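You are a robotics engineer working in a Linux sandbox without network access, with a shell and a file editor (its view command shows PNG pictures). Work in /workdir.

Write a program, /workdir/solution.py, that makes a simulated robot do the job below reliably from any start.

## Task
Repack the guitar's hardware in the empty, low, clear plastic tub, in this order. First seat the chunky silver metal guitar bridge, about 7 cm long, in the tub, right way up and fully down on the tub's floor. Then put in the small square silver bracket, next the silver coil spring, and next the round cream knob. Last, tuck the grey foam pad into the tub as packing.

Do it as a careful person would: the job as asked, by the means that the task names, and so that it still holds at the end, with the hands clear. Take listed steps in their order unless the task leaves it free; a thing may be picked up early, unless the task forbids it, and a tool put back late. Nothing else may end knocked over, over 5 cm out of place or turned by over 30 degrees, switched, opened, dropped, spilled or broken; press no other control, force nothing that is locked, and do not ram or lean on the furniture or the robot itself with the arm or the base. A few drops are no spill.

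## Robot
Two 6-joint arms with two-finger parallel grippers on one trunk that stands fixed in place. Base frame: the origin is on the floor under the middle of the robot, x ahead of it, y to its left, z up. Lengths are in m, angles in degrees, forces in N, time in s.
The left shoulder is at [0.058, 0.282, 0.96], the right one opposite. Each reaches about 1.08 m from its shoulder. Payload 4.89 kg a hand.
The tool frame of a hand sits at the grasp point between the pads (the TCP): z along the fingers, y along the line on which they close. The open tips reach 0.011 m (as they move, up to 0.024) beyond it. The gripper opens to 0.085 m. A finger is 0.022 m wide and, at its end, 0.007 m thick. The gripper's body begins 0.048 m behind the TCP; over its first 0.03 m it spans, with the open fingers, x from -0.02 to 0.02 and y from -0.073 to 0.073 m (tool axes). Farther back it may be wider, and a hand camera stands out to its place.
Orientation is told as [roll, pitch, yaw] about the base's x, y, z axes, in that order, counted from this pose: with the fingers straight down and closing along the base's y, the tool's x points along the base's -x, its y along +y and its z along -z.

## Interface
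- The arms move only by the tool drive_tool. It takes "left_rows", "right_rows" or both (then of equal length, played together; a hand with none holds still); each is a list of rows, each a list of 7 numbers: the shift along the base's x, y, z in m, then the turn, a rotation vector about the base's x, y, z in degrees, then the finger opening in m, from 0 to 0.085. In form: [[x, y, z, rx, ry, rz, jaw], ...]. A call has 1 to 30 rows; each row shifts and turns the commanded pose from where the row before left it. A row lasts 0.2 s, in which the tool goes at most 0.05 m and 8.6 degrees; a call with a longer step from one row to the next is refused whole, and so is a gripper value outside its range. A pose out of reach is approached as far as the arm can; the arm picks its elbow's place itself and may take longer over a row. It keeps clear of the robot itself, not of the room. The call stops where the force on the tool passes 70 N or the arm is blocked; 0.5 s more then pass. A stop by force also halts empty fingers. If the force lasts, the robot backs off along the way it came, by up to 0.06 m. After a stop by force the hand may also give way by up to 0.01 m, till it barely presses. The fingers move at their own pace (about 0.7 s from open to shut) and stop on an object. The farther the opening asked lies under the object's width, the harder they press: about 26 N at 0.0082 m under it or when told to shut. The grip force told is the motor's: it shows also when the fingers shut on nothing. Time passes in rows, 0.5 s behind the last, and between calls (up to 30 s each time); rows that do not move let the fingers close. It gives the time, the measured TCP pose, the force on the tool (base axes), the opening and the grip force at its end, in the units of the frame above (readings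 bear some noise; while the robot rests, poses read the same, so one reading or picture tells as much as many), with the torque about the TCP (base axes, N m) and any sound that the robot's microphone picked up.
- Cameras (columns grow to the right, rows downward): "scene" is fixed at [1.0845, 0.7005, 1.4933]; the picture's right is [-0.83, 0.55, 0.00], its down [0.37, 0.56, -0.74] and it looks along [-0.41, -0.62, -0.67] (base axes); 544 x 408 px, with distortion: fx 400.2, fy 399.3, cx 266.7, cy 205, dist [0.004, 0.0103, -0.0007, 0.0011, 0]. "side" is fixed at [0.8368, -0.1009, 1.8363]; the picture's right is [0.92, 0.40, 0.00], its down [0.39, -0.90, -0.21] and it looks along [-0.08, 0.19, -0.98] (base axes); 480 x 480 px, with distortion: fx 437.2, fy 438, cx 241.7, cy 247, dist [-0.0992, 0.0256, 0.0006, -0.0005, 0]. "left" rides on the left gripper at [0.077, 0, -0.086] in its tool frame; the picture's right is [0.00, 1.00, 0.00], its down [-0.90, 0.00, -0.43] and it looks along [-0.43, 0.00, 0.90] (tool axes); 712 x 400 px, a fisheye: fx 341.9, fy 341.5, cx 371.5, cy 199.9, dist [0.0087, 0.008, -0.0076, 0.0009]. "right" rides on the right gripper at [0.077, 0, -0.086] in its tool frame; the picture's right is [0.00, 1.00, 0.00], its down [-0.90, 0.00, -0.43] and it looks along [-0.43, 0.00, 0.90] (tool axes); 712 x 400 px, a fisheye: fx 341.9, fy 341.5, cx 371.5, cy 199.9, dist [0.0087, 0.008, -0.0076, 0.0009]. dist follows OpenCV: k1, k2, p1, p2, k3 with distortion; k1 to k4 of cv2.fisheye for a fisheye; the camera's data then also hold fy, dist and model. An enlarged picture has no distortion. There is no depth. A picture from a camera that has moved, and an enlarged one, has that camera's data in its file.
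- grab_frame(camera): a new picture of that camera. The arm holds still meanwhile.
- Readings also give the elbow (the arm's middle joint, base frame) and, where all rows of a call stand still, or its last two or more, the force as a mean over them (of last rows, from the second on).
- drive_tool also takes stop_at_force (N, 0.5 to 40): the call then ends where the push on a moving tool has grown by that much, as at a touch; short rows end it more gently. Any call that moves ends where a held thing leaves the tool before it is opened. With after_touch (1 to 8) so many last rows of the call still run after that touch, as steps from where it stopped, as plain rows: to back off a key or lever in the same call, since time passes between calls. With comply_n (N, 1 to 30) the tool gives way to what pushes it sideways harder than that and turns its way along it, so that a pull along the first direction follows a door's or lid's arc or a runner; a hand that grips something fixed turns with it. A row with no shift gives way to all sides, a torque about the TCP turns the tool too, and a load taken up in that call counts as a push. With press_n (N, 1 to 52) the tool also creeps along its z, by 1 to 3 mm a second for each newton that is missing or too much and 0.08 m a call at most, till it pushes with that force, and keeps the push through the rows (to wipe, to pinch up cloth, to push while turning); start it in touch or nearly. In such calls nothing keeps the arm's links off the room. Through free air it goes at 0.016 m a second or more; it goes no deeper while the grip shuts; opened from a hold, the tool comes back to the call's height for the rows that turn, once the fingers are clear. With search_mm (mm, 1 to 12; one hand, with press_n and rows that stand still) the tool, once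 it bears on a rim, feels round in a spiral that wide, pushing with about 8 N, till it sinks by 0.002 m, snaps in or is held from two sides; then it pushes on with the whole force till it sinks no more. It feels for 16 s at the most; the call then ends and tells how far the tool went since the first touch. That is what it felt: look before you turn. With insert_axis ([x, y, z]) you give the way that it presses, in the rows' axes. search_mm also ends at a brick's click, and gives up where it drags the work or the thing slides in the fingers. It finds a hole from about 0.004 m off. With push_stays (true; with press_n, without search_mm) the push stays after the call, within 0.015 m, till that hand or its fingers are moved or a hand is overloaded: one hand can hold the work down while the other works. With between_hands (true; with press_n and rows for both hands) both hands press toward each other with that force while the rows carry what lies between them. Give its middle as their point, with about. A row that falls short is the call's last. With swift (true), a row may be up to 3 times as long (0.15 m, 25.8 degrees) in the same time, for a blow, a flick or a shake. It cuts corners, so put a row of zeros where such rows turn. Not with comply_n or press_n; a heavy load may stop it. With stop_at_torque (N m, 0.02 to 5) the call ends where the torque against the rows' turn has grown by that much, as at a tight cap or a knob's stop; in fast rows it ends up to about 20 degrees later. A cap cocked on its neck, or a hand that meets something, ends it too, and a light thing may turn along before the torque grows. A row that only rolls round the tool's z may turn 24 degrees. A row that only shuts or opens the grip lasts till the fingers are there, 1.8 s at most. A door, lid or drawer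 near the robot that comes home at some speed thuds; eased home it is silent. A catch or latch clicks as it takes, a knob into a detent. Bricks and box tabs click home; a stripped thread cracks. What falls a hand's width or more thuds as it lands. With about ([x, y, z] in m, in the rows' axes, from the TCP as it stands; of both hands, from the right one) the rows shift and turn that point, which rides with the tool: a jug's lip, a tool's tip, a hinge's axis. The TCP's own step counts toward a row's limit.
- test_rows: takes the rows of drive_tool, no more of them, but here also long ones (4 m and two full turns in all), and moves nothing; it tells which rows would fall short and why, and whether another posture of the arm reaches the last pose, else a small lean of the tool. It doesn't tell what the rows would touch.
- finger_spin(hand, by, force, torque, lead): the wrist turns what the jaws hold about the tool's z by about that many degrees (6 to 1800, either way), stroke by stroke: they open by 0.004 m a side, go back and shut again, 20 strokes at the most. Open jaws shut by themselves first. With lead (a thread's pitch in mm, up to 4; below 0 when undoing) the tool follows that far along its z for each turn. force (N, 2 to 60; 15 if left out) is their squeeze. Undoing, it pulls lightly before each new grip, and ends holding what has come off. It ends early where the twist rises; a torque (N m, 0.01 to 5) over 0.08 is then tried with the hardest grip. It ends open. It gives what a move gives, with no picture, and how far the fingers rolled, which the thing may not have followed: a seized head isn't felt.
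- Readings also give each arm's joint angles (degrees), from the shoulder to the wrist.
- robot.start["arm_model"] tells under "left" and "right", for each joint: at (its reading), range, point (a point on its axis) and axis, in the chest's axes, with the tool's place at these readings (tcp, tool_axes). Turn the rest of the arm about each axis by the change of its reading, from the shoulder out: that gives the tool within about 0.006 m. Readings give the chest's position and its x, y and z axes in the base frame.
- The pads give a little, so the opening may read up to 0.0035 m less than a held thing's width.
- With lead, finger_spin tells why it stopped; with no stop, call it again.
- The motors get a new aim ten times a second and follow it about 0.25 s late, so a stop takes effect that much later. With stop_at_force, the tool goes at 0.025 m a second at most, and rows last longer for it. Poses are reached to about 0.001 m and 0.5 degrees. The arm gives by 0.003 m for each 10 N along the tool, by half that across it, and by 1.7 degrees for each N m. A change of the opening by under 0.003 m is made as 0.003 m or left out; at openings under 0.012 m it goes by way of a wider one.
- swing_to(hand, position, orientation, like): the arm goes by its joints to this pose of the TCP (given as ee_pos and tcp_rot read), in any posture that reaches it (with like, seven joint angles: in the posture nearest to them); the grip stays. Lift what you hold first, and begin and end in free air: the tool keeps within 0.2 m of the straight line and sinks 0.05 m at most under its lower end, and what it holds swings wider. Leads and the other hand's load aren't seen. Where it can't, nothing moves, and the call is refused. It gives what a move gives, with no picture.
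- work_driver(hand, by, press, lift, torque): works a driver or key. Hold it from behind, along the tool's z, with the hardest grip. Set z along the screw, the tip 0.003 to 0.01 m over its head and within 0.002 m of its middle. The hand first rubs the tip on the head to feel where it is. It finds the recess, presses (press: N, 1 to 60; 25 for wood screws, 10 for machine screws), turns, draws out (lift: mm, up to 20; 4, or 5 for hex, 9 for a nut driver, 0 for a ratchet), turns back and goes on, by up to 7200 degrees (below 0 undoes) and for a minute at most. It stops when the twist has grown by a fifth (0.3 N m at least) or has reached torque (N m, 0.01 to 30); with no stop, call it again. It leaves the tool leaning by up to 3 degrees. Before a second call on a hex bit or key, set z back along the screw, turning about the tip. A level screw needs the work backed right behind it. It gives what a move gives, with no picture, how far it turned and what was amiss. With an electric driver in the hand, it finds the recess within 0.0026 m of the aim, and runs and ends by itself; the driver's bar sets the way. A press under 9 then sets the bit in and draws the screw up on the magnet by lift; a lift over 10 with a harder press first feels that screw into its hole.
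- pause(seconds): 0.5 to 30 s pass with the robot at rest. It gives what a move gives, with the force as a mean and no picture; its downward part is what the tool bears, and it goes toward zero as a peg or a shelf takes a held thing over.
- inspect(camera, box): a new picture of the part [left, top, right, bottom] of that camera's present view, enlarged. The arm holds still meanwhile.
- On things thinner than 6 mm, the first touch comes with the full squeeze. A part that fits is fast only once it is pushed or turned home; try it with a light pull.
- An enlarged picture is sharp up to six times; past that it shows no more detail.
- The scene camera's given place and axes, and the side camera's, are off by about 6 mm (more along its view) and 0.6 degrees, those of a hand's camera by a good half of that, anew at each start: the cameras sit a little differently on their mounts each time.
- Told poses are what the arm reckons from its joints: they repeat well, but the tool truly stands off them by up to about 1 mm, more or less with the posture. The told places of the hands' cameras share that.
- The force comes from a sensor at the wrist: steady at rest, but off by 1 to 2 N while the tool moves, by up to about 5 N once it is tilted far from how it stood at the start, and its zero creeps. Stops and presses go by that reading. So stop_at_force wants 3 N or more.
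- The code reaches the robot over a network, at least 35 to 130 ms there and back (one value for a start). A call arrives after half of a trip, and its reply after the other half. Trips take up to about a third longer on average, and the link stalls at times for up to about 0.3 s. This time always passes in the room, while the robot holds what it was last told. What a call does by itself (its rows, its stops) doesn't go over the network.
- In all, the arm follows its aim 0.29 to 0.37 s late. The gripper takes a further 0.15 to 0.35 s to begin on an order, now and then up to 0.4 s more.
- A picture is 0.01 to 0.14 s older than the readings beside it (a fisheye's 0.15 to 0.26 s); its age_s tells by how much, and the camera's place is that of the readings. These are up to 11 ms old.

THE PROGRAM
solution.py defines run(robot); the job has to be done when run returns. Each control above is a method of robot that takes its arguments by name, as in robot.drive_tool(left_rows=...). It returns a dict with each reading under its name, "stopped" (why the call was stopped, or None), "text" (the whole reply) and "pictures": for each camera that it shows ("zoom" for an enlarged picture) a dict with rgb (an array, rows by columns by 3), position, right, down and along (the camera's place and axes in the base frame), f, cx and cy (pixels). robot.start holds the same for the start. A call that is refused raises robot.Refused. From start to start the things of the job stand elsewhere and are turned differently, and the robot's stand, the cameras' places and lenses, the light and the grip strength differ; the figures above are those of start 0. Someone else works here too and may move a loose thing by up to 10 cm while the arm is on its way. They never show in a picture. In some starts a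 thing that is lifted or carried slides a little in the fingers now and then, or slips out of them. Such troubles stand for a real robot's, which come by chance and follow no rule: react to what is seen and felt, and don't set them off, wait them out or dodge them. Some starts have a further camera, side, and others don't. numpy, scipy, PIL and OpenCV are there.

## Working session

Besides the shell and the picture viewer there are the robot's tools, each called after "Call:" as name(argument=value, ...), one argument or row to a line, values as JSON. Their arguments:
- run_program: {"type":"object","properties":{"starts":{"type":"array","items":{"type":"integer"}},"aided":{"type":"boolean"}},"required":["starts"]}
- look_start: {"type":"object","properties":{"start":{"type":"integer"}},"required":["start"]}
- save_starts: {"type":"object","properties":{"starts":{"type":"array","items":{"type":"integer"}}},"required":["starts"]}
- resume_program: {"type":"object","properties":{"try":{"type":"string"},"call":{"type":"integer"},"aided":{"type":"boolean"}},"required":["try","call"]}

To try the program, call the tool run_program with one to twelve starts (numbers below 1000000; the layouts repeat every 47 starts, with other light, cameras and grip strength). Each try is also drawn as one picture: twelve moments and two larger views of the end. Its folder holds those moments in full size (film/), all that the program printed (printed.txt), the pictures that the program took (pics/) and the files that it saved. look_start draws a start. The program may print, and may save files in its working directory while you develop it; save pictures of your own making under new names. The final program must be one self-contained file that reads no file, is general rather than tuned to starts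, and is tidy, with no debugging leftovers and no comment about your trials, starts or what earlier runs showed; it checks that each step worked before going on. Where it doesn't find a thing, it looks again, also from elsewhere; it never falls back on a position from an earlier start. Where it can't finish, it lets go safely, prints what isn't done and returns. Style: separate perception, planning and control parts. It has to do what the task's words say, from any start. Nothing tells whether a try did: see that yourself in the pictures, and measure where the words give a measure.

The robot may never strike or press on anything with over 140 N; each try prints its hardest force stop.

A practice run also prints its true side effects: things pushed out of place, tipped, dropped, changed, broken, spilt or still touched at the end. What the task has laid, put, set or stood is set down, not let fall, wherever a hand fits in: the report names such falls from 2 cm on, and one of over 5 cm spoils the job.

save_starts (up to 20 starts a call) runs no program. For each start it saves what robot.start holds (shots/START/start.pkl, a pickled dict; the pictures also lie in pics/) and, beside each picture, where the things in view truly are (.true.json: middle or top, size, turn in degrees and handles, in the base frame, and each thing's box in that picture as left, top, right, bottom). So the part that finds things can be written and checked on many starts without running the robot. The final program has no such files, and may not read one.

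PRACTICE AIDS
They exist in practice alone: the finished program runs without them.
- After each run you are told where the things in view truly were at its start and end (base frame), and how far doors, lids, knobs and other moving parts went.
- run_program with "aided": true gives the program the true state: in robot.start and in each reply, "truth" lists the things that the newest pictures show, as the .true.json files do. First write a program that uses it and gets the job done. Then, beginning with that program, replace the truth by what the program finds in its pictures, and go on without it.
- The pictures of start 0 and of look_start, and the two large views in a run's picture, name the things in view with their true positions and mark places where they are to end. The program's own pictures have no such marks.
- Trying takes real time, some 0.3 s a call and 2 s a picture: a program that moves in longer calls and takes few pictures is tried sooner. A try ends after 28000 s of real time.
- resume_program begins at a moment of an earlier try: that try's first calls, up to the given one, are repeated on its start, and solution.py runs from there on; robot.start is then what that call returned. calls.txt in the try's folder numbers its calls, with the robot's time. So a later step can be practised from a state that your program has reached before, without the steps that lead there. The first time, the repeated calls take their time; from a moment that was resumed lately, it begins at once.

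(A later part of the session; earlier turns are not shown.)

Call:
run_program(
  starts=[151,152,153,154,155,156,157,158,159,160,161,162],
  aided=true,
)

```text
start 151: the program ran to its end; ended at 388 s after 144 calls; force stops 0; side effects: none; picture: runs/023_start151/film.png
truly, at the start (base frame, m): guitar bridge middle [0.805, -0.238, 0.811], turned 138.0 degrees; clear hardware tub top [0.786, -0.11, 0.803], turned -17.0 degrees; jack bracket middle [0.7, -0.336, 0.802], turned 75.0 degrees; clear hardware tub middle [0.786, -0.11, 0.824], turned -21.0 degrees; tremolo spring middle [0.807, 0.059, 0.804], turned -91.0 degrees; control knob middle [0.828, 0.104, 0.806], turned 178.0 degrees; grey foam cleaning pad middle [0.836, 0.196, 0.814]; nine volt battery middle [0.875, -0.352, 0.808], turned -90.0 degrees
truly, at the end (base frame, m): guitar bridge middle [0.784, -0.114, 0.815], turned 164.0 degrees; clear hardware tub top [0.786, -0.11, 0.803], turned -17.0 degrees; jack bracket middle [0.761, -0.096, 0.818], turned -20.0 degrees; clear hardware tub middle [0.786, -0.11, 0.824], turned -21.0 degrees; tremolo spring middle [0.792, -0.09, 0.808], turned -17.0 degrees; control knob middle [0.759, -0.096, 0.826], turned 170.0 degrees; grey foam cleaning pad middle [0.8, -0.111, 0.832]; nine volt battery middle [0.875, -0.352, 0.808], turned -90.0 degrees
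truly, parts that move: third tuning peg turns from 0 (shut) to 360 (open) degrees: 0 at the start, 0 to 0 on the way, 0 at the end; second tuning peg turns from 0 (shut) to 360 (open) degrees: 0 at the start, 0 to 0 on the way, 0 at the end; first tuning peg turns from 0 (shut) to 360 (open) degrees: 0 at the start, 0 to 0 on the way, 0 at the end; sixth tuning peg turns from 0 (shut) to 360 (open) degrees: -0 at the start, -0 to -0 on the way, -0 at the end; fifth tuning peg turns from 0 (shut) to 360 (open) degrees: -0 at the start, -0 to -0 on the way, -0 at the end; fourth tuning peg turns from 0 (shut) to 360 (open) degrees: -0 at the start, -0 to -0 on the way, -0 at the end; ink pad lid turns from 0 (shut) to 115 (open) degrees: -0 at the start, -0 to -0 on the way, -0 at the end; third string post turns from 0 (shut) to 360 (open) degrees: 0 at the start, 0 to 0 on the way, 0 at the end
All five things are in tub. real 763 sim 388

start 152: the program ran to its end; ended at 411 s after 162 calls; force stops 0; side effects: none; picture: runs/023_start152/film.png
truly, at the start (base frame, m): guitar bridge middle [0.802, -0.179, 0.811], turned 53.0 degrees; clear hardware tub top [0.948, -0.154, 0.803], turned 140.0 degrees; jack bracket middle [0.769, -0.001, 0.802], turned -2.0 degrees; clear hardware tub middle [0.948, -0.154, 0.824], turned 136.0 degrees; tremolo spring middle [0.939, 0.078, 0.804], turned -5.0 degrees; control knob middle [0.888, -0.248, 0.806], turned -87.0 degrees; grey foam cleaning pad middle [0.876, 0.248, 0.814]; nine volt battery middle [0.865, -0.448, 0.808], turned -90.0 degrees
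truly, at the end (base frame, m): guitar bridge middle [0.942, -0.128, 0.815], turned -44.0 degrees; clear hardware tub top [0.94, -0.125, 0.803], turned 140.0 degrees; jack bracket middle [0.914, -0.11, 0.818], turned -44.0 degrees; clear hardware tub middle [0.94, -0.125, 0.824], turned 136.0 degrees; tremolo spring middle [0.927, -0.146, 0.808], turned -58.0 degrees; control knob middle [0.913, -0.106, 0.825], turned -133.0 degrees; grey foam cleaning pad middle [0.946, -0.138, 0.834]; nine volt battery middle [0.865, -0.448, 0.808], turned -90.0 degrees
truly, parts that move: ink pad lid turns from 0 (shut) to 115 (open) degrees: -0 at the start, -0 to -0 on the way, -0 at the end; control plate tone knob turns from 0 (shut) to 300 (open) degrees: 0 at the start, 0 to 0 on the way, 0 at the end; third tuning peg turns from 0 (shut) to 360 (open) degrees: 0 at the start, 0 to 0 on the way, 0 at the end; control plate volume knob turns from 0 (shut) to 300 (open) degrees: 0 at the start, 0 to 0 on the way, 0 at the end; second tuning peg turns from 0 (shut) to 360 (open) degrees: 0 at the start, 0 to 0 on the way, 0 at the end; second string post turns from 0 (shut) to 360 (open) degrees: 0 at the start, 0 to 0 on the way, 0 at the end; first tuning peg turns from 0 (shut) to 360 (open) degrees: 0 at the start, 0 to 0 on the way, 0 at the end; sixth tuning peg turns from 0 (shut) to 360 (open) degrees: -0 at the start, -0 to -0 on the way, -0 at the end
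bridge: bridge slipped out | All five things are in tub. real 782 sim 411

start 153: the program ran to its end; ended at 246 s after 106 calls; force stops 0; side effects: none; picture: runs/023_start153/film.png
truly, at the start (base frame, m): guitar bridge middle [0.75, -0.314, 0.811], turned -75.0 degrees; clear hardware tub top [0.887, -0.249, 0.803], turned 107.0 degrees; jack bracket middle [0.99, -0.173, 0.802], turned 42.0 degrees; clear hardware tub middle [0.887, -0.249, 0.824], turned 103.0 degrees; tremolo spring middle [0.934, 0.122, 0.804], turned 23.0 degrees; control knob middle [0.757, 0.06, 0.806], turned 0.0 degrees; grey foam cleaning pad middle [0.79, 0.157, 0.814]
truly, at the end (base frame, m): guitar bridge middle [0.892, -0.247, 0.815], turned -71.0 degrees; clear hardware tub top [0.887, -0.249, 0.803], turned 107.0 degrees; jack bracket middle [0.893, -0.278, 0.818], turned 108.0 degrees; clear hardware tub middle [0.887, -0.249, 0.824], turned 103.0 degrees; tremolo spring middle [0.887, -0.231, 0.821], turned -71.0 degrees; control knob middle [0.897, -0.279, 0.825], turned -105.0 degrees; grey foam cleaning pad middle [0.865, -0.241, 0.838]; nine volt battery middle [0.865, -0.441, 0.808], turned -90.0 degrees
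truly, parts that move: ink pad lid turns from 0 (shut) to 115 (open) degrees: -0 at the start, -0 to -0 on the way, -0 at the end; control plate tone knob turns from 0 (shut) to 300 (open) degrees: 0 at the start, 0 to 0 on the way, 0 at the end; third tuning peg turns from 0 (shut) to 360 (open) degrees: 0 at the start, 0 to 0 on the way, 0 at the end; second tuning peg turns from 0 (shut) to 360 (open) degrees: 0 at the start, 0 to 0 on the way, 0 at the end; first tuning peg turns from 0 (shut) to 360 (open) degrees: 0 at the start, 0 to 0 on the way, 0 at the end; sixth tuning peg turns from 0 (shut) to 360 (open) degrees: -0 at the start, -0 to -0 on the way, -0 at the end; fifth tuning peg turns from 0 (shut) to 360 (open) degrees: -0 at the start, -0 to -0 on the way, -0 at the end; fourth tuning peg turns from 0 (shut) to 360 (open) degrees: -0 at the start, -0 to -0 on the way, -0 at the end
All five things are in tub. real 552 sim 246

start 154: the program ran to its end; ended at 265 s after 133 calls; force stops 0; side effects: jack bracket on the floor; picture: runs/023_start154/film.png
truly, at the start (base frame, m): guitar bridge middle [0.804, -0.023, 0.811], turned -106.0 degrees; clear hardware tub top [0.879, 0.102, 0.803], turned 151.0 degrees; jack bracket middle [0.793, 0.179, 0.802], turned 172.0 degrees; clear hardware tub middle [0.879, 0.102, 0.824], turned 147.0 degrees; tremolo spring middle [0.999, 0.275, 0.804], turned 72.0 degrees; control knob middle [0.934, 0.271, 0.806], turned 39.0 degrees; grey foam cleaning pad middle [0.999, 0.413, 0.814]
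truly, at the end (base frame, m): guitar bridge middle [0.881, 0.105, 0.815], turned -28.0 degrees; clear hardware tub top [0.879, 0.101, 0.803], turned 151.0 degrees; jack bracket middle [0.51, 0.032, 0.002], turned -110.0 degrees; clear hardware tub middle [0.879, 0.101, 0.824], turned 147.0 degrees; tremolo spring middle [0.863, 0.08, 0.808], turned 147.0 degrees; control knob middle [0.905, 0.086, 0.823], turned 5.0 degrees; grey foam cleaning pad middle [0.866, 0.106, 0.832]
truly, parts that move: third tuning peg turns from 0 (shut) to 360 (open) degrees: 0 at the start, 0 to 0 on the way, 0 at the end; second tuning peg turns from 0 (shut) to 360 (open) degrees: 0 at the start, 0 to 0 on the way, 0 at the end; first tuning peg turns from 0 (shut) to 360 (open) degrees: 0 at the start, 0 to 0 on the way, 0 at the end; sixth tuning peg turns from 0 (shut) to 360 (open) degrees: -0 at the start, -0 to -0 on the way, -0 at the end; fifth tuning peg turns from 0 (shut) to 360 (open) degrees: -0 at the start, -0 to -0 on the way, -0 at the end; fourth tuning peg turns from 0 (shut) to 360 (open) degrees: -0 at the start, -0 to -0 on the way, -0 at the end; second string post turns from 0 (shut) to 360 (open) degrees: 0 at the start, 0 to 0 on the way, 0 at the end; first string post turns from 0 (shut) to 360 (open) degrees: 0 at the start, 0 to 0 on the way, 0 at the end
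bracket: bracket slipped out | knob: knob lies elsewhere than planned | All five things are in tub. real 601 sim 265

start 155: the program ran to its end; ended at 255 s after 104 calls; force stops 0; side effects: none; picture: runs/023_start155/film.png
truly, at the start (base frame, m): guitar bridge middle [0.775, -0.092, 0.811], turned 25.0 degrees; clear hardware tub top [0.953, 0.016, 0.803], turned -48.0 degrees; jack bracket middle [0.929, -0.088, 0.802], turned 60.0 degrees; clear hardware tub middle [0.953, 0.016, 0.824], turned -52.0 degrees; tremolo spring middle [0.954, 0.195, 0.804], turned 83.0 degrees; control knob middle [0.929, 0.261, 0.806], turned -125.0 degrees; grey foam cleaning pad middle [0.847, 0.324, 0.814]
truly, at the end (base frame, m): guitar bridge middle [0.95, 0.019, 0.815], turned -52.0 degrees; clear hardware tub top [0.952, 0.016, 0.803], turned -48.0 degrees; jack bracket middle [0.942, 0.023, 0.819], turned 33.0 degrees; clear hardware tub middle [0.952, 0.016, 0.824], turned -52.0 degrees; tremolo spring middle [0.93, 0.001, 0.808], turned 121.0 degrees; control knob middle [0.93, 0.041, 0.823], turned -176.0 degrees; grey foam cleaning pad middle [0.955, 0.002, 0.834]
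truly, parts that move: third tuning peg turns from 0 (shut) to 360 (open) degrees: 0 at the start, 0 to 0 on the way, 0 at the end; second tuning peg turns from 0 (shut) to 360 (open) degrees: 0 at the start, 0 to 0 on the way, 0 at the end; first tuning peg turns from 0 (shut) to 360 (open) degrees: 0 at the start, 0 to 0 on the way, 0 at the end; control plate tone knob turns from 0 (shut) to 300 (open) degrees: 0 at the start, 0 to 0 on the way, 0 at the end; control plate volume knob turns from 0 (shut) to 300 (open) degrees: 0 at the start, 0 to 0 on the way, 0 at the end; third string post turns from 0 (shut) to 360 (open) degrees: 0 at the start, 0 to 0 on the way, 0 at the end; second string post turns from 0 (shut) to 360 (open) degrees: 0 at the start, 0 to 0 on the way, 0 at the end; sixth tuning peg turns from 0 (shut) to 360 (open) degrees: -0 at the start, -0 to -0 on the way, -0 at the end
All five things are in tub. real 569 sim 255

start 156: the program ran to its end; ended at 233 s after 108 calls; force stops 0; side effects: none; picture: runs/023_start156/film.png
truly, at the start (base frame, m): guitar bridge middle [0.982, -0.419, 0.811], turned -111.0 degrees; clear hardware tub top [0.809, -0.239, 0.803], turned 170.0 degrees; jack bracket middle [0.911, -0.384, 0.802], turned -92.0 degrees; clear hardware tub middle [0.809, -0.239, 0.824], turned 166.0 degrees; tremolo spring middle [0.965, -0.295, 0.804], turned 19.0 degrees; control knob middle [0.953, 0.011, 0.806], turned 32.0 degrees; grey foam cleaning pad middle [0.907, 0.124, 0.814]; nine volt battery middle [0.865, -0.517, 0.808], turned -90.0 degrees
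truly, at the end (base frame, m): guitar bridge middle [0.808, -0.243, 0.815], turned 163.0 degrees; clear hardware tub top [0.809, -0.239, 0.803], turned 170.0 degrees; jack bracket middle [0.838, -0.245, 0.818], turned -16.0 degrees; clear hardware tub middle [0.809, -0.239, 0.824], turned 166.0 degrees; tremolo spring middle [0.813, -0.219, 0.808], turned -13.0 degrees; control knob middle [0.839, -0.248, 0.826], turned -13.0 degrees; grey foam cleaning pad middle [0.798, -0.233, 0.832]; nine volt battery middle [0.865, -0.517, 0.808], turned -90.0 degrees
truly, parts that move: ink pad lid turns from 0 (shut) to 115 (open) degrees: -0 at the start, -0 to -0 on the way, -0 at the end; control plate volume knob turns from 0 (shut) to 300 (open) degrees: 0 at the start, 0 to 0 on the way, 0 at the end; control plate tone knob turns from 0 (shut) to 300 (open) degrees: 0 at the start, 0 to 0 on the way, 0 at the end; third tuning peg turns from 0 (shut) to 360 (open) degrees: 0 at the start, 0 to 0 on the way, 0 at the end; second tuning peg turns from 0 (shut) to 360 (open) degrees: 0 at the start, 0 to 0 on the way, 0 at the end; first tuning peg turns from 0 (shut) to 360 (open) degrees: 0 at the start, 0 to 0 on the way, 0 at the end; sixth tuning peg turns from 0 (shut) to 360 (open) degrees: -0 at the start, -0 to -0 on the way, -0 at the end; fifth tuning peg turns from 0 (shut) to 360 (open) degrees: -0 at the start, -0 to -0 on the way, -0 at the end
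All five things are in tub. real 512 sim 233

start 157: the program ran to its end; ended at 250 s after 103 calls; force stops 0; side effects: none; picture: runs/023_start157/film.png
truly, at the start (base frame, m): guitar bridge middle [0.81, -0.039, 0.811], turned 178.0 degrees; clear hardware tub top [0.907, 0.075, 0.803], turned -169.0 degrees; jack bracket middle [0.699, 0.123, 0.802], turned 46.0 degrees; clear hardware tub middle [0.907, 0.075, 0.824], turned -173.0 degrees; tremolo spring middle [0.916, 0.346, 0.804], turned -14.0 degrees; control knob middle [0.697, 0.17, 0.806], turned -49.0 degrees; grey foam cleaning pad middle [0.744, 0.514, 0.814]
truly, at the end (base frame, m): guitar bridge middle [0.908, 0.072, 0.815], turned -171.0 degrees; clear hardware tub top [0.907, 0.075, 0.803], turned -169.0 degrees; jack bracket middle [0.879, 0.077, 0.818], turned 7.0 degrees; clear hardware tub middle [0.907, 0.075, 0.824], turned -173.0 degrees; tremolo spring middle [0.906, 0.099, 0.808], turned -172.0 degrees; control knob middle [0.875, 0.074, 0.825], turned -37.0 degrees; grey foam cleaning pad middle [0.92, 0.081, 0.832]; nine volt battery middle [0.815, -0.215, 0.808], turned -90.0 degrees
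truly, parts that move: third tuning peg turns from 0 (shut) to 360 (open) degrees: 0 at the start, 0 to 0 on the way, 0 at the end; third string post turns from 0 (shut) to 360 (open) degrees: 0 at the start, 0 to 0 on the way, 0 at the end; second tuning peg turns from 0 (shut) to 360 (open) degrees: 0 at the start, 0 to 0 on the way, 0 at the end; second string post turns from 0 (shut) to 360 (open) degrees: 0 at the start, 0 to 0 on the way, 0 at the end; sixth string post turns from 0 (shut) to 360 (open) degrees: -0 at the start, -0 to -0 on the way, -0 at the end; first tuning peg turns from 0 (shut) to 360 (open) degrees: 0 at the start, 0 to 0 on the way, 0 at the end; first string post turns from 0 (shut) to 360 (open) degrees: 0 at the start, 0 to 0 on the way, 0 at the end; fourth string post turns from 0 (shut) to 360 (open) degrees: -0 at the start, -0 to -0 on the way, -0 at the end
All five things are in tub. real 553 sim 250

start 158: the program ran to its end; ended at 228 s after 102 calls; force stops 0; side effects: none; picture: runs/023_start158/film.png
truly, at the start (base frame, m): guitar bridge middle [0.836, -0.212, 0.811], turned -151.0 degrees; clear hardware tub top [0.998, -0.084, 0.803], turned 47.0 degrees; jack bracket middle [0.879, -0.281, 0.802], turned -66.0 degrees; clear hardware tub middle [0.998, -0.084, 0.824], turned 43.0 degrees; tremolo spring middle [0.89, -0.094, 0.804], turned -72.0 degrees; control knob middle [0.77, -0.067, 0.806], turned -156.0 degrees; grey foam cleaning pad middle [0.822, -0.003, 0.814]
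truly, at the end (base frame, m): guitar bridge middle [1.0, -0.087, 0.815], turned -133.0 degrees; clear hardware tub top [0.999, -0.084, 0.803], turned 47.0 degrees; jack bracket middle [0.976, -0.102, 0.818], turned 49.0 degrees; clear hardware tub middle [0.999, -0.084, 0.824], turned 43.0 degrees; tremolo spring middle [0.997, -0.106, 0.822], turned -133.0 degrees; control knob middle [0.974, -0.105, 0.826], turned -130.0 degrees; grey foam cleaning pad middle [1.0, -0.067, 0.832]
truly, parts that move: third tuning peg turns from 0 (shut) to 360 (open) degrees: 0 at the start, 0 to 0 on the way, 0 at the end; control plate tone knob turns from 0 (shut) to 300 (open) degrees: 0 at the start, 0 to 0 on the way, 0 at the end; third string post turns from 0 (shut) to 360 (open) degrees: 0 at the start, 0 to 0 on the way, 0 at the end; ink pad lid turns from 0 (shut) to 115 (open) degrees: -0 at the start, -0 to -0 on the way, -0 at the end; second tuning peg turns from 0 (shut) to 360 (open) degrees: 0 at the start, 0 to 0 on the way, 0 at the end; first tuning peg turns from 0 (shut) to 360 (open) degrees: 0 at the start, 0 to 0 on the way, 0 at the end
All five things are in tub. real 510 sim 228

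start 159: the program ran to its end; ended at 235 s after 106 calls; force stops 0; side effects: none; picture: runs/023_start159/film.png
truly, at the start (base frame, m): guitar bridge middle [0.983, 0.031, 0.811], turned -62.0 degrees; clear hardware tub top [0.917, 0.168, 0.803], turned -59.0 degrees; jack bracket middle [0.748, 0.139, 0.802], turned 4.0 degrees; clear hardware tub middle [0.917, 0.168, 0.824], turned -63.0 degrees; tremolo spring middle [0.78, 0.016, 0.804], turned -111.0 degrees; control knob middle [0.822, -0.026, 0.806], turned -126.0 degrees; grey foam cleaning pad middle [0.823, 0.405, 0.814]
truly, at the end (base frame, m): guitar bridge middle [0.919, 0.168, 0.815], turned -66.0 degrees; clear hardware tub top [0.917, 0.168, 0.803], turned -59.0 degrees; jack bracket middle [0.904, 0.193, 0.818], turned -65.0 degrees; clear hardware tub middle [0.917, 0.168, 0.824], turned -63.0 degrees; tremolo spring middle [0.892, 0.154, 0.808], turned -64.0 degrees; control knob middle [0.9, 0.195, 0.825], turned -172.0 degrees; grey foam cleaning pad middle [0.918, 0.153, 0.832]
truly, parts that move: third tuning peg turns from 0 (shut) to 360 (open) degrees: 0 at the start, 0 to 0 on the way, 0 at the end; second tuning peg turns from 0 (shut) to 360 (open) degrees: 0 at the start, 0 to 0 on the way, 0 at the end; sixth tuning peg turns from 0 (shut) to 360 (open) degrees: -0 at the start, -0 to -0 on the way, -0 at the end; first tuning peg turns from 0 (shut) to 360 (open) degrees: 0 at the start, 0 to 0 on the way, 0 at the end; fifth tuning peg turns from 0 (shut) to 360 (open) degrees: -0 at the start, -0 to -0 on the way, -0 at the end; fourth tuning peg turns from 0 (shut) to 360 (open) degrees: -0 at the start, -0 to -0 on the way, -0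 at the end; third string post turns from 0 (shut) to 360 (open) degrees: 0 at the start, 0 to 0 on the way, 0 at the end; second string post turns from 0 (shut) to 360 (open) degrees: 0 at the start, 0 to 0 on the way, 0 at the end
All five things are in tub. real 522 sim 235

start 160: the program ran to its end; ended at 271 s after 112 calls; force stops 0; side effects: none; picture: runs/023_start160/film.png
truly, at the start (base frame, m): guitar bridge middle [0.738, -0.187, 0.811], turned 9.0 degrees; clear hardware tub top [0.902, -0.065, 0.803], turned 177.0 degrees; jack bracket middle [0.877, -0.19, 0.802], turned 96.0 degrees; clear hardware tub middle [0.902, -0.065, 0.824], turned 173.0 degrees; tremolo spring middle [0.786, 0.009, 0.804], turned -121.0 degrees; control knob middle [0.737, -0.004, 0.806], turned -17.0 degrees; grey foam cleaning pad middle [0.787, 0.094, 0.814]
truly, at the end (base frame, m): guitar bridge middle [0.901, -0.063, 0.815], turned -3.0 degrees; clear hardware tub top [0.902, -0.065, 0.803], turned 177.0 degrees; jack bracket middle [0.93, -0.069, 0.818], turned -5.0 degrees; clear hardware tub middle [0.902, -0.065, 0.824], turned 173.0 degrees; tremolo spring middle [0.898, -0.081, 0.808], turned -4.0 degrees; control knob middle [0.932, -0.072, 0.825], turned -41.0 degrees; grey foam cleaning pad middle [0.888, -0.069, 0.832]
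truly, parts that move: third tuning peg turns from 0 (shut) to 360 (open) degrees: 0 at the start, 0 to 0 on the way, 0 at the end; third string post turns from 0 (shut) to 360 (open) degrees: 0 at the start, 0 to 0 on the way, 0 at the end; control plate tone knob turns from 0 (shut) to 300 (open) degrees: 0 at the start, 0 to 0 on the way, 0 at the end; control plate volume knob turns from 0 (shut) to 300 (open) degrees: 0 at the start, 0 to 0 on the way, 0 at the end; second tuning peg turns from 0 (shut) to 360 (open) degrees: 0 at the start, 0 to 0 on the way, 0 at the end; second string post turns from 0 (shut) to 360 (open) degrees: 0 at the start, 0 to 0 on the way, 0 at the end; first tuning peg turns from 0 (shut) to 360 (open) degrees: 0 at the start, 0 to 0 on the way, 0 at the end; sixth string post turns from 0 (shut) to 360 (open) degrees: -0 at the start, -0 to -0 on the way, -0 at the end
bridge: bridge lies elsewhere than planned | All five things are in tub. real 605 sim 271

start 161: the program ran to its end; ended at 326 s after 139 calls; force stops 0; side effects: none; picture: runs/023_start161/film.png
truly, at the start (base frame, m): guitar bridge middle [0.914, -0.151, 0.811], turned -54.0 degrees; clear hardware tub top [0.843, 0.039, 0.803], turned -71.0 degrees; jack bracket middle [0.972, 0.072, 0.802], turned 109.0 degrees; clear hardware tub middle [0.843, 0.039, 0.824], turned -75.0 degrees; tremolo spring middle [0.915, 0.24, 0.804], turned -72.0 degrees; control knob middle [0.74, 0.325, 0.806], turned 174.0 degrees; grey foam cleaning pad middle [0.933, 0.462, 0.814]
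truly, at the end (base frame, m): guitar bridge middle [0.837, 0.056, 0.815], turned 101.0 degrees; clear hardware tub top [0.839, 0.058, 0.803], turned -71.0 degrees; jack bracket middle [0.845, 0.03, 0.818], turned 103.0 degrees; clear hardware tub middle [0.839, 0.058, 0.824], turned -75.0 degrees; tremolo spring middle [0.859, 0.065, 0.808], turned -79.0 degrees; control knob middle [0.848, 0.028, 0.826], turned 102.0 degrees; grey foam cleaning pad middle [0.843, 0.073, 0.832]
truly, parts that move: third tuning peg turns from 0 (shut) to 360 (open) degrees: 0 at the start, 0 to 0 on the way, 0 at the end; second tuning peg turns from 0 (shut) to 360 (open) degrees: 0 at the start, 0 to 0 on the way, 0 at the end; first tuning peg turns from 0 (shut) to 360 (open) degrees: 0 at the start, 0 to 0 on the way, 0 at the end; first string post turns from 0 (shut) to 360 (open) degrees: 0 at the start, 0 to 0 on the way, 0 at the end; control plate tone knob turns from 0 (shut) to 300 (open) degrees: 0 at the start, 0 to 0 on the way, 0 at the end; control plate volume knob turns from 0 (shut) to 300 (open) degrees: 0 at the start, 0 to 0 on the way, 0 at the end; sixth tuning peg turns from 0 (shut) to 360 (open) degrees: -0 at the start, -0 to -0 on the way, -0 at the end; fourth string post turns from 0 (shut) to 360 (open) degrees: -0 at the start, -0 to -0 on the way, -0 at the end
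bridge: bridge is not where it was | bridge: bridge slipped out | All five things are in tub. real 679 sim 326

start 162: the program ran to its end; ended at 243 s after 105 calls; force stops 0; side effects: none; picture: runs/023_start162/film.png
truly, at the start (base frame, m): guitar bridge middle [0.838, -0.074, 0.811], turned 176.0 degrees; clear hardware tub top [0.85, 0.047, 0.803], turned 115.0 degrees; jack bracket middle [0.84, -0.172, 0.802], turned -141.0 degrees; clear hardware tub middle [0.85, 0.047, 0.824], turned 111.0 degrees; tremolo spring middle [1.002, -0.002, 0.804], turned -76.0 degrees; control knob middle [0.896, 0.37, 0.806], turned 90.0 degrees; grey foam cleaning pad middle [0.806, 0.454, 0.814]
truly, at the end (base frame, m): guitar bridge middle [0.848, 0.047, 0.815], turned 113.0 degrees; clear hardware tub top [0.85, 0.047, 0.803], turned 115.0 degrees; jack bracket middle [0.851, 0.059, 0.818], turned -157.0 degrees; clear hardware tub middle [0.85, 0.047, 0.824], turned 111.0 degrees; tremolo spring middle [0.867, 0.054, 0.808], turned -74.0 degrees; control knob middle [0.84, 0.075, 0.825], turned 5.0 degrees; grey foam cleaning pad middle [0.86, 0.037, 0.833]
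truly, parts that move: third tuning peg turns from 0 (shut) to 360 (open) degrees: 0 at the start, 0 to 0 on the way, 0 at the end; second tuning peg turns from 0 (shut) to 360 (open) degrees: 0 at the start, 0 to 0 on the way, 0 at the end; third string post turns from 0 (shut) to 360 (open) degrees: 0 at the start, 0 to 0 on the way, 0 at the end; first tuning peg turns from 0 (shut) to 360 (open) degrees: 0 at the start, 0 to 0 on the way, 0 at the end; second string post turns from 0 (shut) to 360 (open) degrees: 0 at the start, 0 to 0 on the way, 0 at the end; first string post turns from 0 (shut) to 360 (open) degrees: 0 at the start, 0 to 0 on the way, 0 at the end; fourth string post turns from 0 (shut) to 360 (open) degrees: -0 at the start, -0 to -0 on the way, -0 at the end; fifth string post turns from 0 (shut) to 360 (open) degrees: -0 at the start, -0 to -0 on the way, -0 at the end
All five things are in tub. real 535 sim 243
```

```bash
cd /workdir; sed -n '/pack(bracket)/,/pack(spring)/p' runs/023_start154/trace.txt | cut -c1-190 | head -70; for s in 151 152; do echo == $s; grep -E "^(pack|relay|search|make_room|shove|  _search|put_aside|[a-z]*:)" runs/023_start$s/trace.txt | cut -c1-110 | tr '\n' ';' ; done
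```

```text
pack(bracket)
take(Pick(left bracket[785.2 173.2 800. ] y-8 t0.0 s0.97 [err [-7.8 -5.8 -0.1] yaw -0.4 @24] w21 lean0 c0))
      #25 t77 l 9r d[-93  72 -13] j85 -> [785.  172.9 877.2] w85.1 g0.0 f[0.2, -0.6, 0.1]  
      #26 t77 inspect {'camera': 'left', 'box': [288, 119, 445, 276]}
  look_closely -> (bracket[791.9 178.  800. ] y-9 t0.0 s0.94 [err [-1.1 -1.  -0.1] yaw -0.8 @26], .)
      #27 t79 l 3r d[0 0 0] j35 -> [785.  172.9 877.1] w35.6 g0.0 f[0.1, -0.2, -0.3]  
      #28 t81 l 4r d[7 5 0] j35 -> [792.  178.6 877.2] w35.6 g0.0 f[-0.2, -0.5, -0.4]  
      #29 t84 l 17r d[  0  -1 -56] j35 F4 -> [792.1 177.3 823. ] w35.6 g0.1 f[0.1, -0.5, 0.9] stopped in row 17 (left hand): the force on the tool changed by as much as was asked; the comman
  lower -> -0.0003
      #30 t86 l 4r d[0 0 2] j35 -> [792.3 177.3 823.9] w35.6 g0.1 f[0.1, -0.3, 0.5]  
      #31 t88 l 3r d[0 0 0] j9 -> [792.3 177.3 824. ] w21.1 g35.7 f[0.1, -0.2, 0.6]  
  close_on -> True
      #32 t90 l 8r d[ 0  0 57] j9 -> [792.4 177.6 881.3] w21.1 g36.0 f[0.6, -0.6, -0.4]  
put_in(left, Drop(at [893.  82. 816.] y-33 fall0 c4))
      #33 t92 l 10r d[101 -95   0] j9 -> [877.6  96.2 880.9] w9.2 g0.0 f[0.0, 0.0, 0.2] stopped in row 6 (left hand): the held thing left the tool; the commanded pose is now the measured one
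      #34 t93 l 2r d[0 0 0] j9 -> [877.4  96.5 881. ] w9.2 g0.1 f[0.1, -0.2, 0.3]  ['heard: thud, thud']
bracket: the bracket slipped out
      #35 t94 l 4r d[ 0  0 10] j9 -> [877.1  96.5 890.3] w9.2 g0.0 f[-0.4, -0.8, 0.4]  
account_for(left)
      #36 t96 l 3r d[0 0 0] j85 -> [877.   96.5 890.2] w85.1 g0.0 f[-0.1, -0.5, 0.0]  
examine(left, bracket[877.4  96.5 856.1] y-30 t0.1 s0.00 [err [367.4  64.5 856. ] yaw 80.3 @36])
      #37 t96 inspect {'camera': 'left', 'box': [209, 39, 537, 367]}
  look_closely -> (tub[877.5 100.7 800. ] y-33 t0.0 s0.95 [err [-1.5 -1.3  0. ] yaw -0.3 @37], .)
      #38 t96 inspect {'camera': 'left', 'box': [293, 116, 440, 263]}
      #39 t96 grab_frame {'camera': 'left'}
      #40 t96 inspect {'camera': 'left', 'box': [286, 69, 440, 223]}
  look_closely -> (None, None)
pack(bracket)
search(bracket)
      #41 t100 l 8r d[0 0 0] j85 -> [877.   96.4 890.2] w85.1 g0.1 f[0.2, -0.4, 0.1]  
examine(left, bracket[877.4  96.5 856.1] y-30 t0.1 s0.00 [err [367.4  64.5 856. ] yaw 80.3 @41])
      #42 t100 inspect {'camera': 'left', 'box': [210, 42, 537, 369]}
  look_closely -> (tub[877.3 100.9 800. ] y-33 t0.0 s0.95 [err [-1.7 -1.1  0. ] yaw -0.3 @42], .)
      #43 t100 inspect {'camera': 'left', 'box': [292, 116, 440, 263]}
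      #44 t100 grab_frame {'camera': 'left'}
      #45 t100 inspect {'camera': 'left', 'box': [276, 164, 414, 302]}
  look_closely -> (None, None)
      #46 t106 l 23r d[-377  324  130] j85 -> [ 501.6  420.  1019.5] w85.1 g0.1 f[-0.1, -0.2, 0.6]  
      #47 t106 grab_frame {'camera': 'scene'}
      #48 t106 inspect {'camera': 'scene', 'box': [256, 105, 300, 150]}
      #49 t106 inspect {'camera': 'scene', 'box': [253, 111, 297, 156]}
      #50 t106 inspect {'camera': 'scene', 'box': [256, 109, 300, 153]}
  _search -> None
      #51 t112 l 20r d[ 318 -300  -20] j85 -> [819.8 120.5 999.9] w85.1 g0.1 f[0.3, -0.4, 0.3]  
      #52 t112 grab_frame {'camera': 'left'}
      #53 t112 inspect {'camera': 'left', 'box': [486, 172, 582, 268]}
      #54 t112 inspect {'camera': 'left', 'box': [98, 235, 172, 309]}
      #55 t112 inspect {'camera': 'left', 'box': [109, 233, 185, 309]}
  _search -> None
      #56 t119 l 15r d[  0 300   0] j85 -> [819.7 420.1 999.7] w85.1 g0.0 f[-0.5, -0.4, 0.1]  
      #57 t119 grab_frame {'camera': 'left'}
  _search -> None
      #58 t124 l 16r d[-320    0   20] j85 -> [ 499.2  419.6 1019.8] w85.1 g0.1 f[-0.2, -0.2, 0.4]  
      #59 t128 r 20r d[320 300 -20] j85 -> [ 820.6 -120.7 1000. ] w85.1 g0.1 f[-0.6, -0.4, 0.0]  
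      #60 t128 grab_frame {'camera': 'right'}
      #61 t128 inspect {'camera': 'right', 'box': [599, 257, 665, 324]}
      #62 t128 inspect {'camera': 'right', 'box': [218, 168, 323, 274]}
      #63 t128 inspect {'camera': 'right', 'box': [241, 170, 348, 277]}
  _search -> None
      #64 t135 r 15r d[  -1 -299    0] j85 -> [ 819.3 -419.2 1000.1] w85.1 g0.0 f[-0.2, -0.8, 0.8]  
      #65 t135 grab_frame {'camera': 'right'}
      #66 t135 inspect {'camera': 'right', 'box': [557, 155, 646, 244]}
      #67 t135 inspect {'camera': 'right', 'box': [576, 152, 662, 238]}
      #68 t135 inspect {'camera': 'right', 'box': [274, 322, 350, 397]}
  _search -> None
note_packed(bracket[877.4  96.5 856.1] y-30 t0.1 s0.00 [err [367.4  64.5 856. ] yaw 80.3 @68])
pack(spring)
== 151
  _search -> tub[ 768.4 -119.8  800. ] y-21 t0.0 s0.59 [err [-17.6  -9.8   0. ] yaw 0.4 @2];  _search -> None;  _search -> knob[810.9 101.7 800. ] y0 t0.0 s0.95 [err [-17.1  -2.3   0.1] yaw 2.0 @6];  _search -> None;  _search -> pad[820.4 195.5 800. ] y-29 t0.0 s0.87 [err [-15.6  -0.5   0. ] yaw -28.8 @10];  _search -> spring[788.8  55.7 800. ] y-91 t0.0 s0.93 [err [-18.2  -3.3   0. ] yaw -0.2 @11];pack(bridge);search(bridge);  _search -> None;  _search -> bridge[ 806.1 -235.4  800. ] y139 t0.0 s0.96 [err [ 1.1  2.6 -0.2] yaw 0.8 @26];pack(bracket);search(bracket);  _search -> None;  _search -> bracket[ 702.2 -334.2  800. ] y76 t0.0 s0.96 [err [ 2.2  1.8 -0.1] yaw 0.9 @57];pack(spring);pack(knob);pack(pad);== 152
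  _search -> tub[ 938.6 -147.8  800. ] y-44 t0.0 s0.70 [err [-9.4  6.2  0. ] yaw 0.3 @1];  _search -> bridge[ 792.5 -174.6  800. ] y53 t0.0 s0.98 [err [-9.5  4.4 -0.2] yaw 0.1 @2];  _search -> knob[ 879.6 -243.7  800. ] y0 t0.0 s0.97 [err [-8.4  4.3  0.1] yaw 87.0 @3];  _search -> bracket[757.8   5.4 800. ] y-2 t0.0 s0.97 [err [-11.2   6.4  -0.1] yaw -0.4 @4];  _search -> pad[864.7 257.2 800. ] y-2 t0.0 s0.95 [err [-11.3   9.2   0. ] yaw -2.1 @5];  _search -> spring[928.1  86.2 800. ] y-5 t0.0 s0.89 [err [-10.9   8.2   0. ] yaw -0.0 @6];pack(bridge);bridge: the bridge slipped out;pack(bridge);pack(bracket);pack(spring);pack(knob);pack(pad);shove_tub(pad[874.8 253.8 800. ] y-2 t0.0 s0.95 [err [-1.2  5.8  0. ] yaw -2.1 @93]);pack(pad);shove_tub(pad[874.8 253.8 800. ] y-2 t0.0 s0.95 [err [-1.2  5.8  0. ] yaw -2.1 @104]);pack(pad);shove_tub(pad[874.8 253.8 800. ] y-2 t0.0 s0.95 [err [-1.2  5.8  0. ] yaw -2.1 @115]);pack(pad);shove_tub(pad[874.8 253.8 800. ] y-2 t0.0 s0.95 [err [-1.2  5.8  0. ] yaw -2.1 @126]);pack(pad);
```

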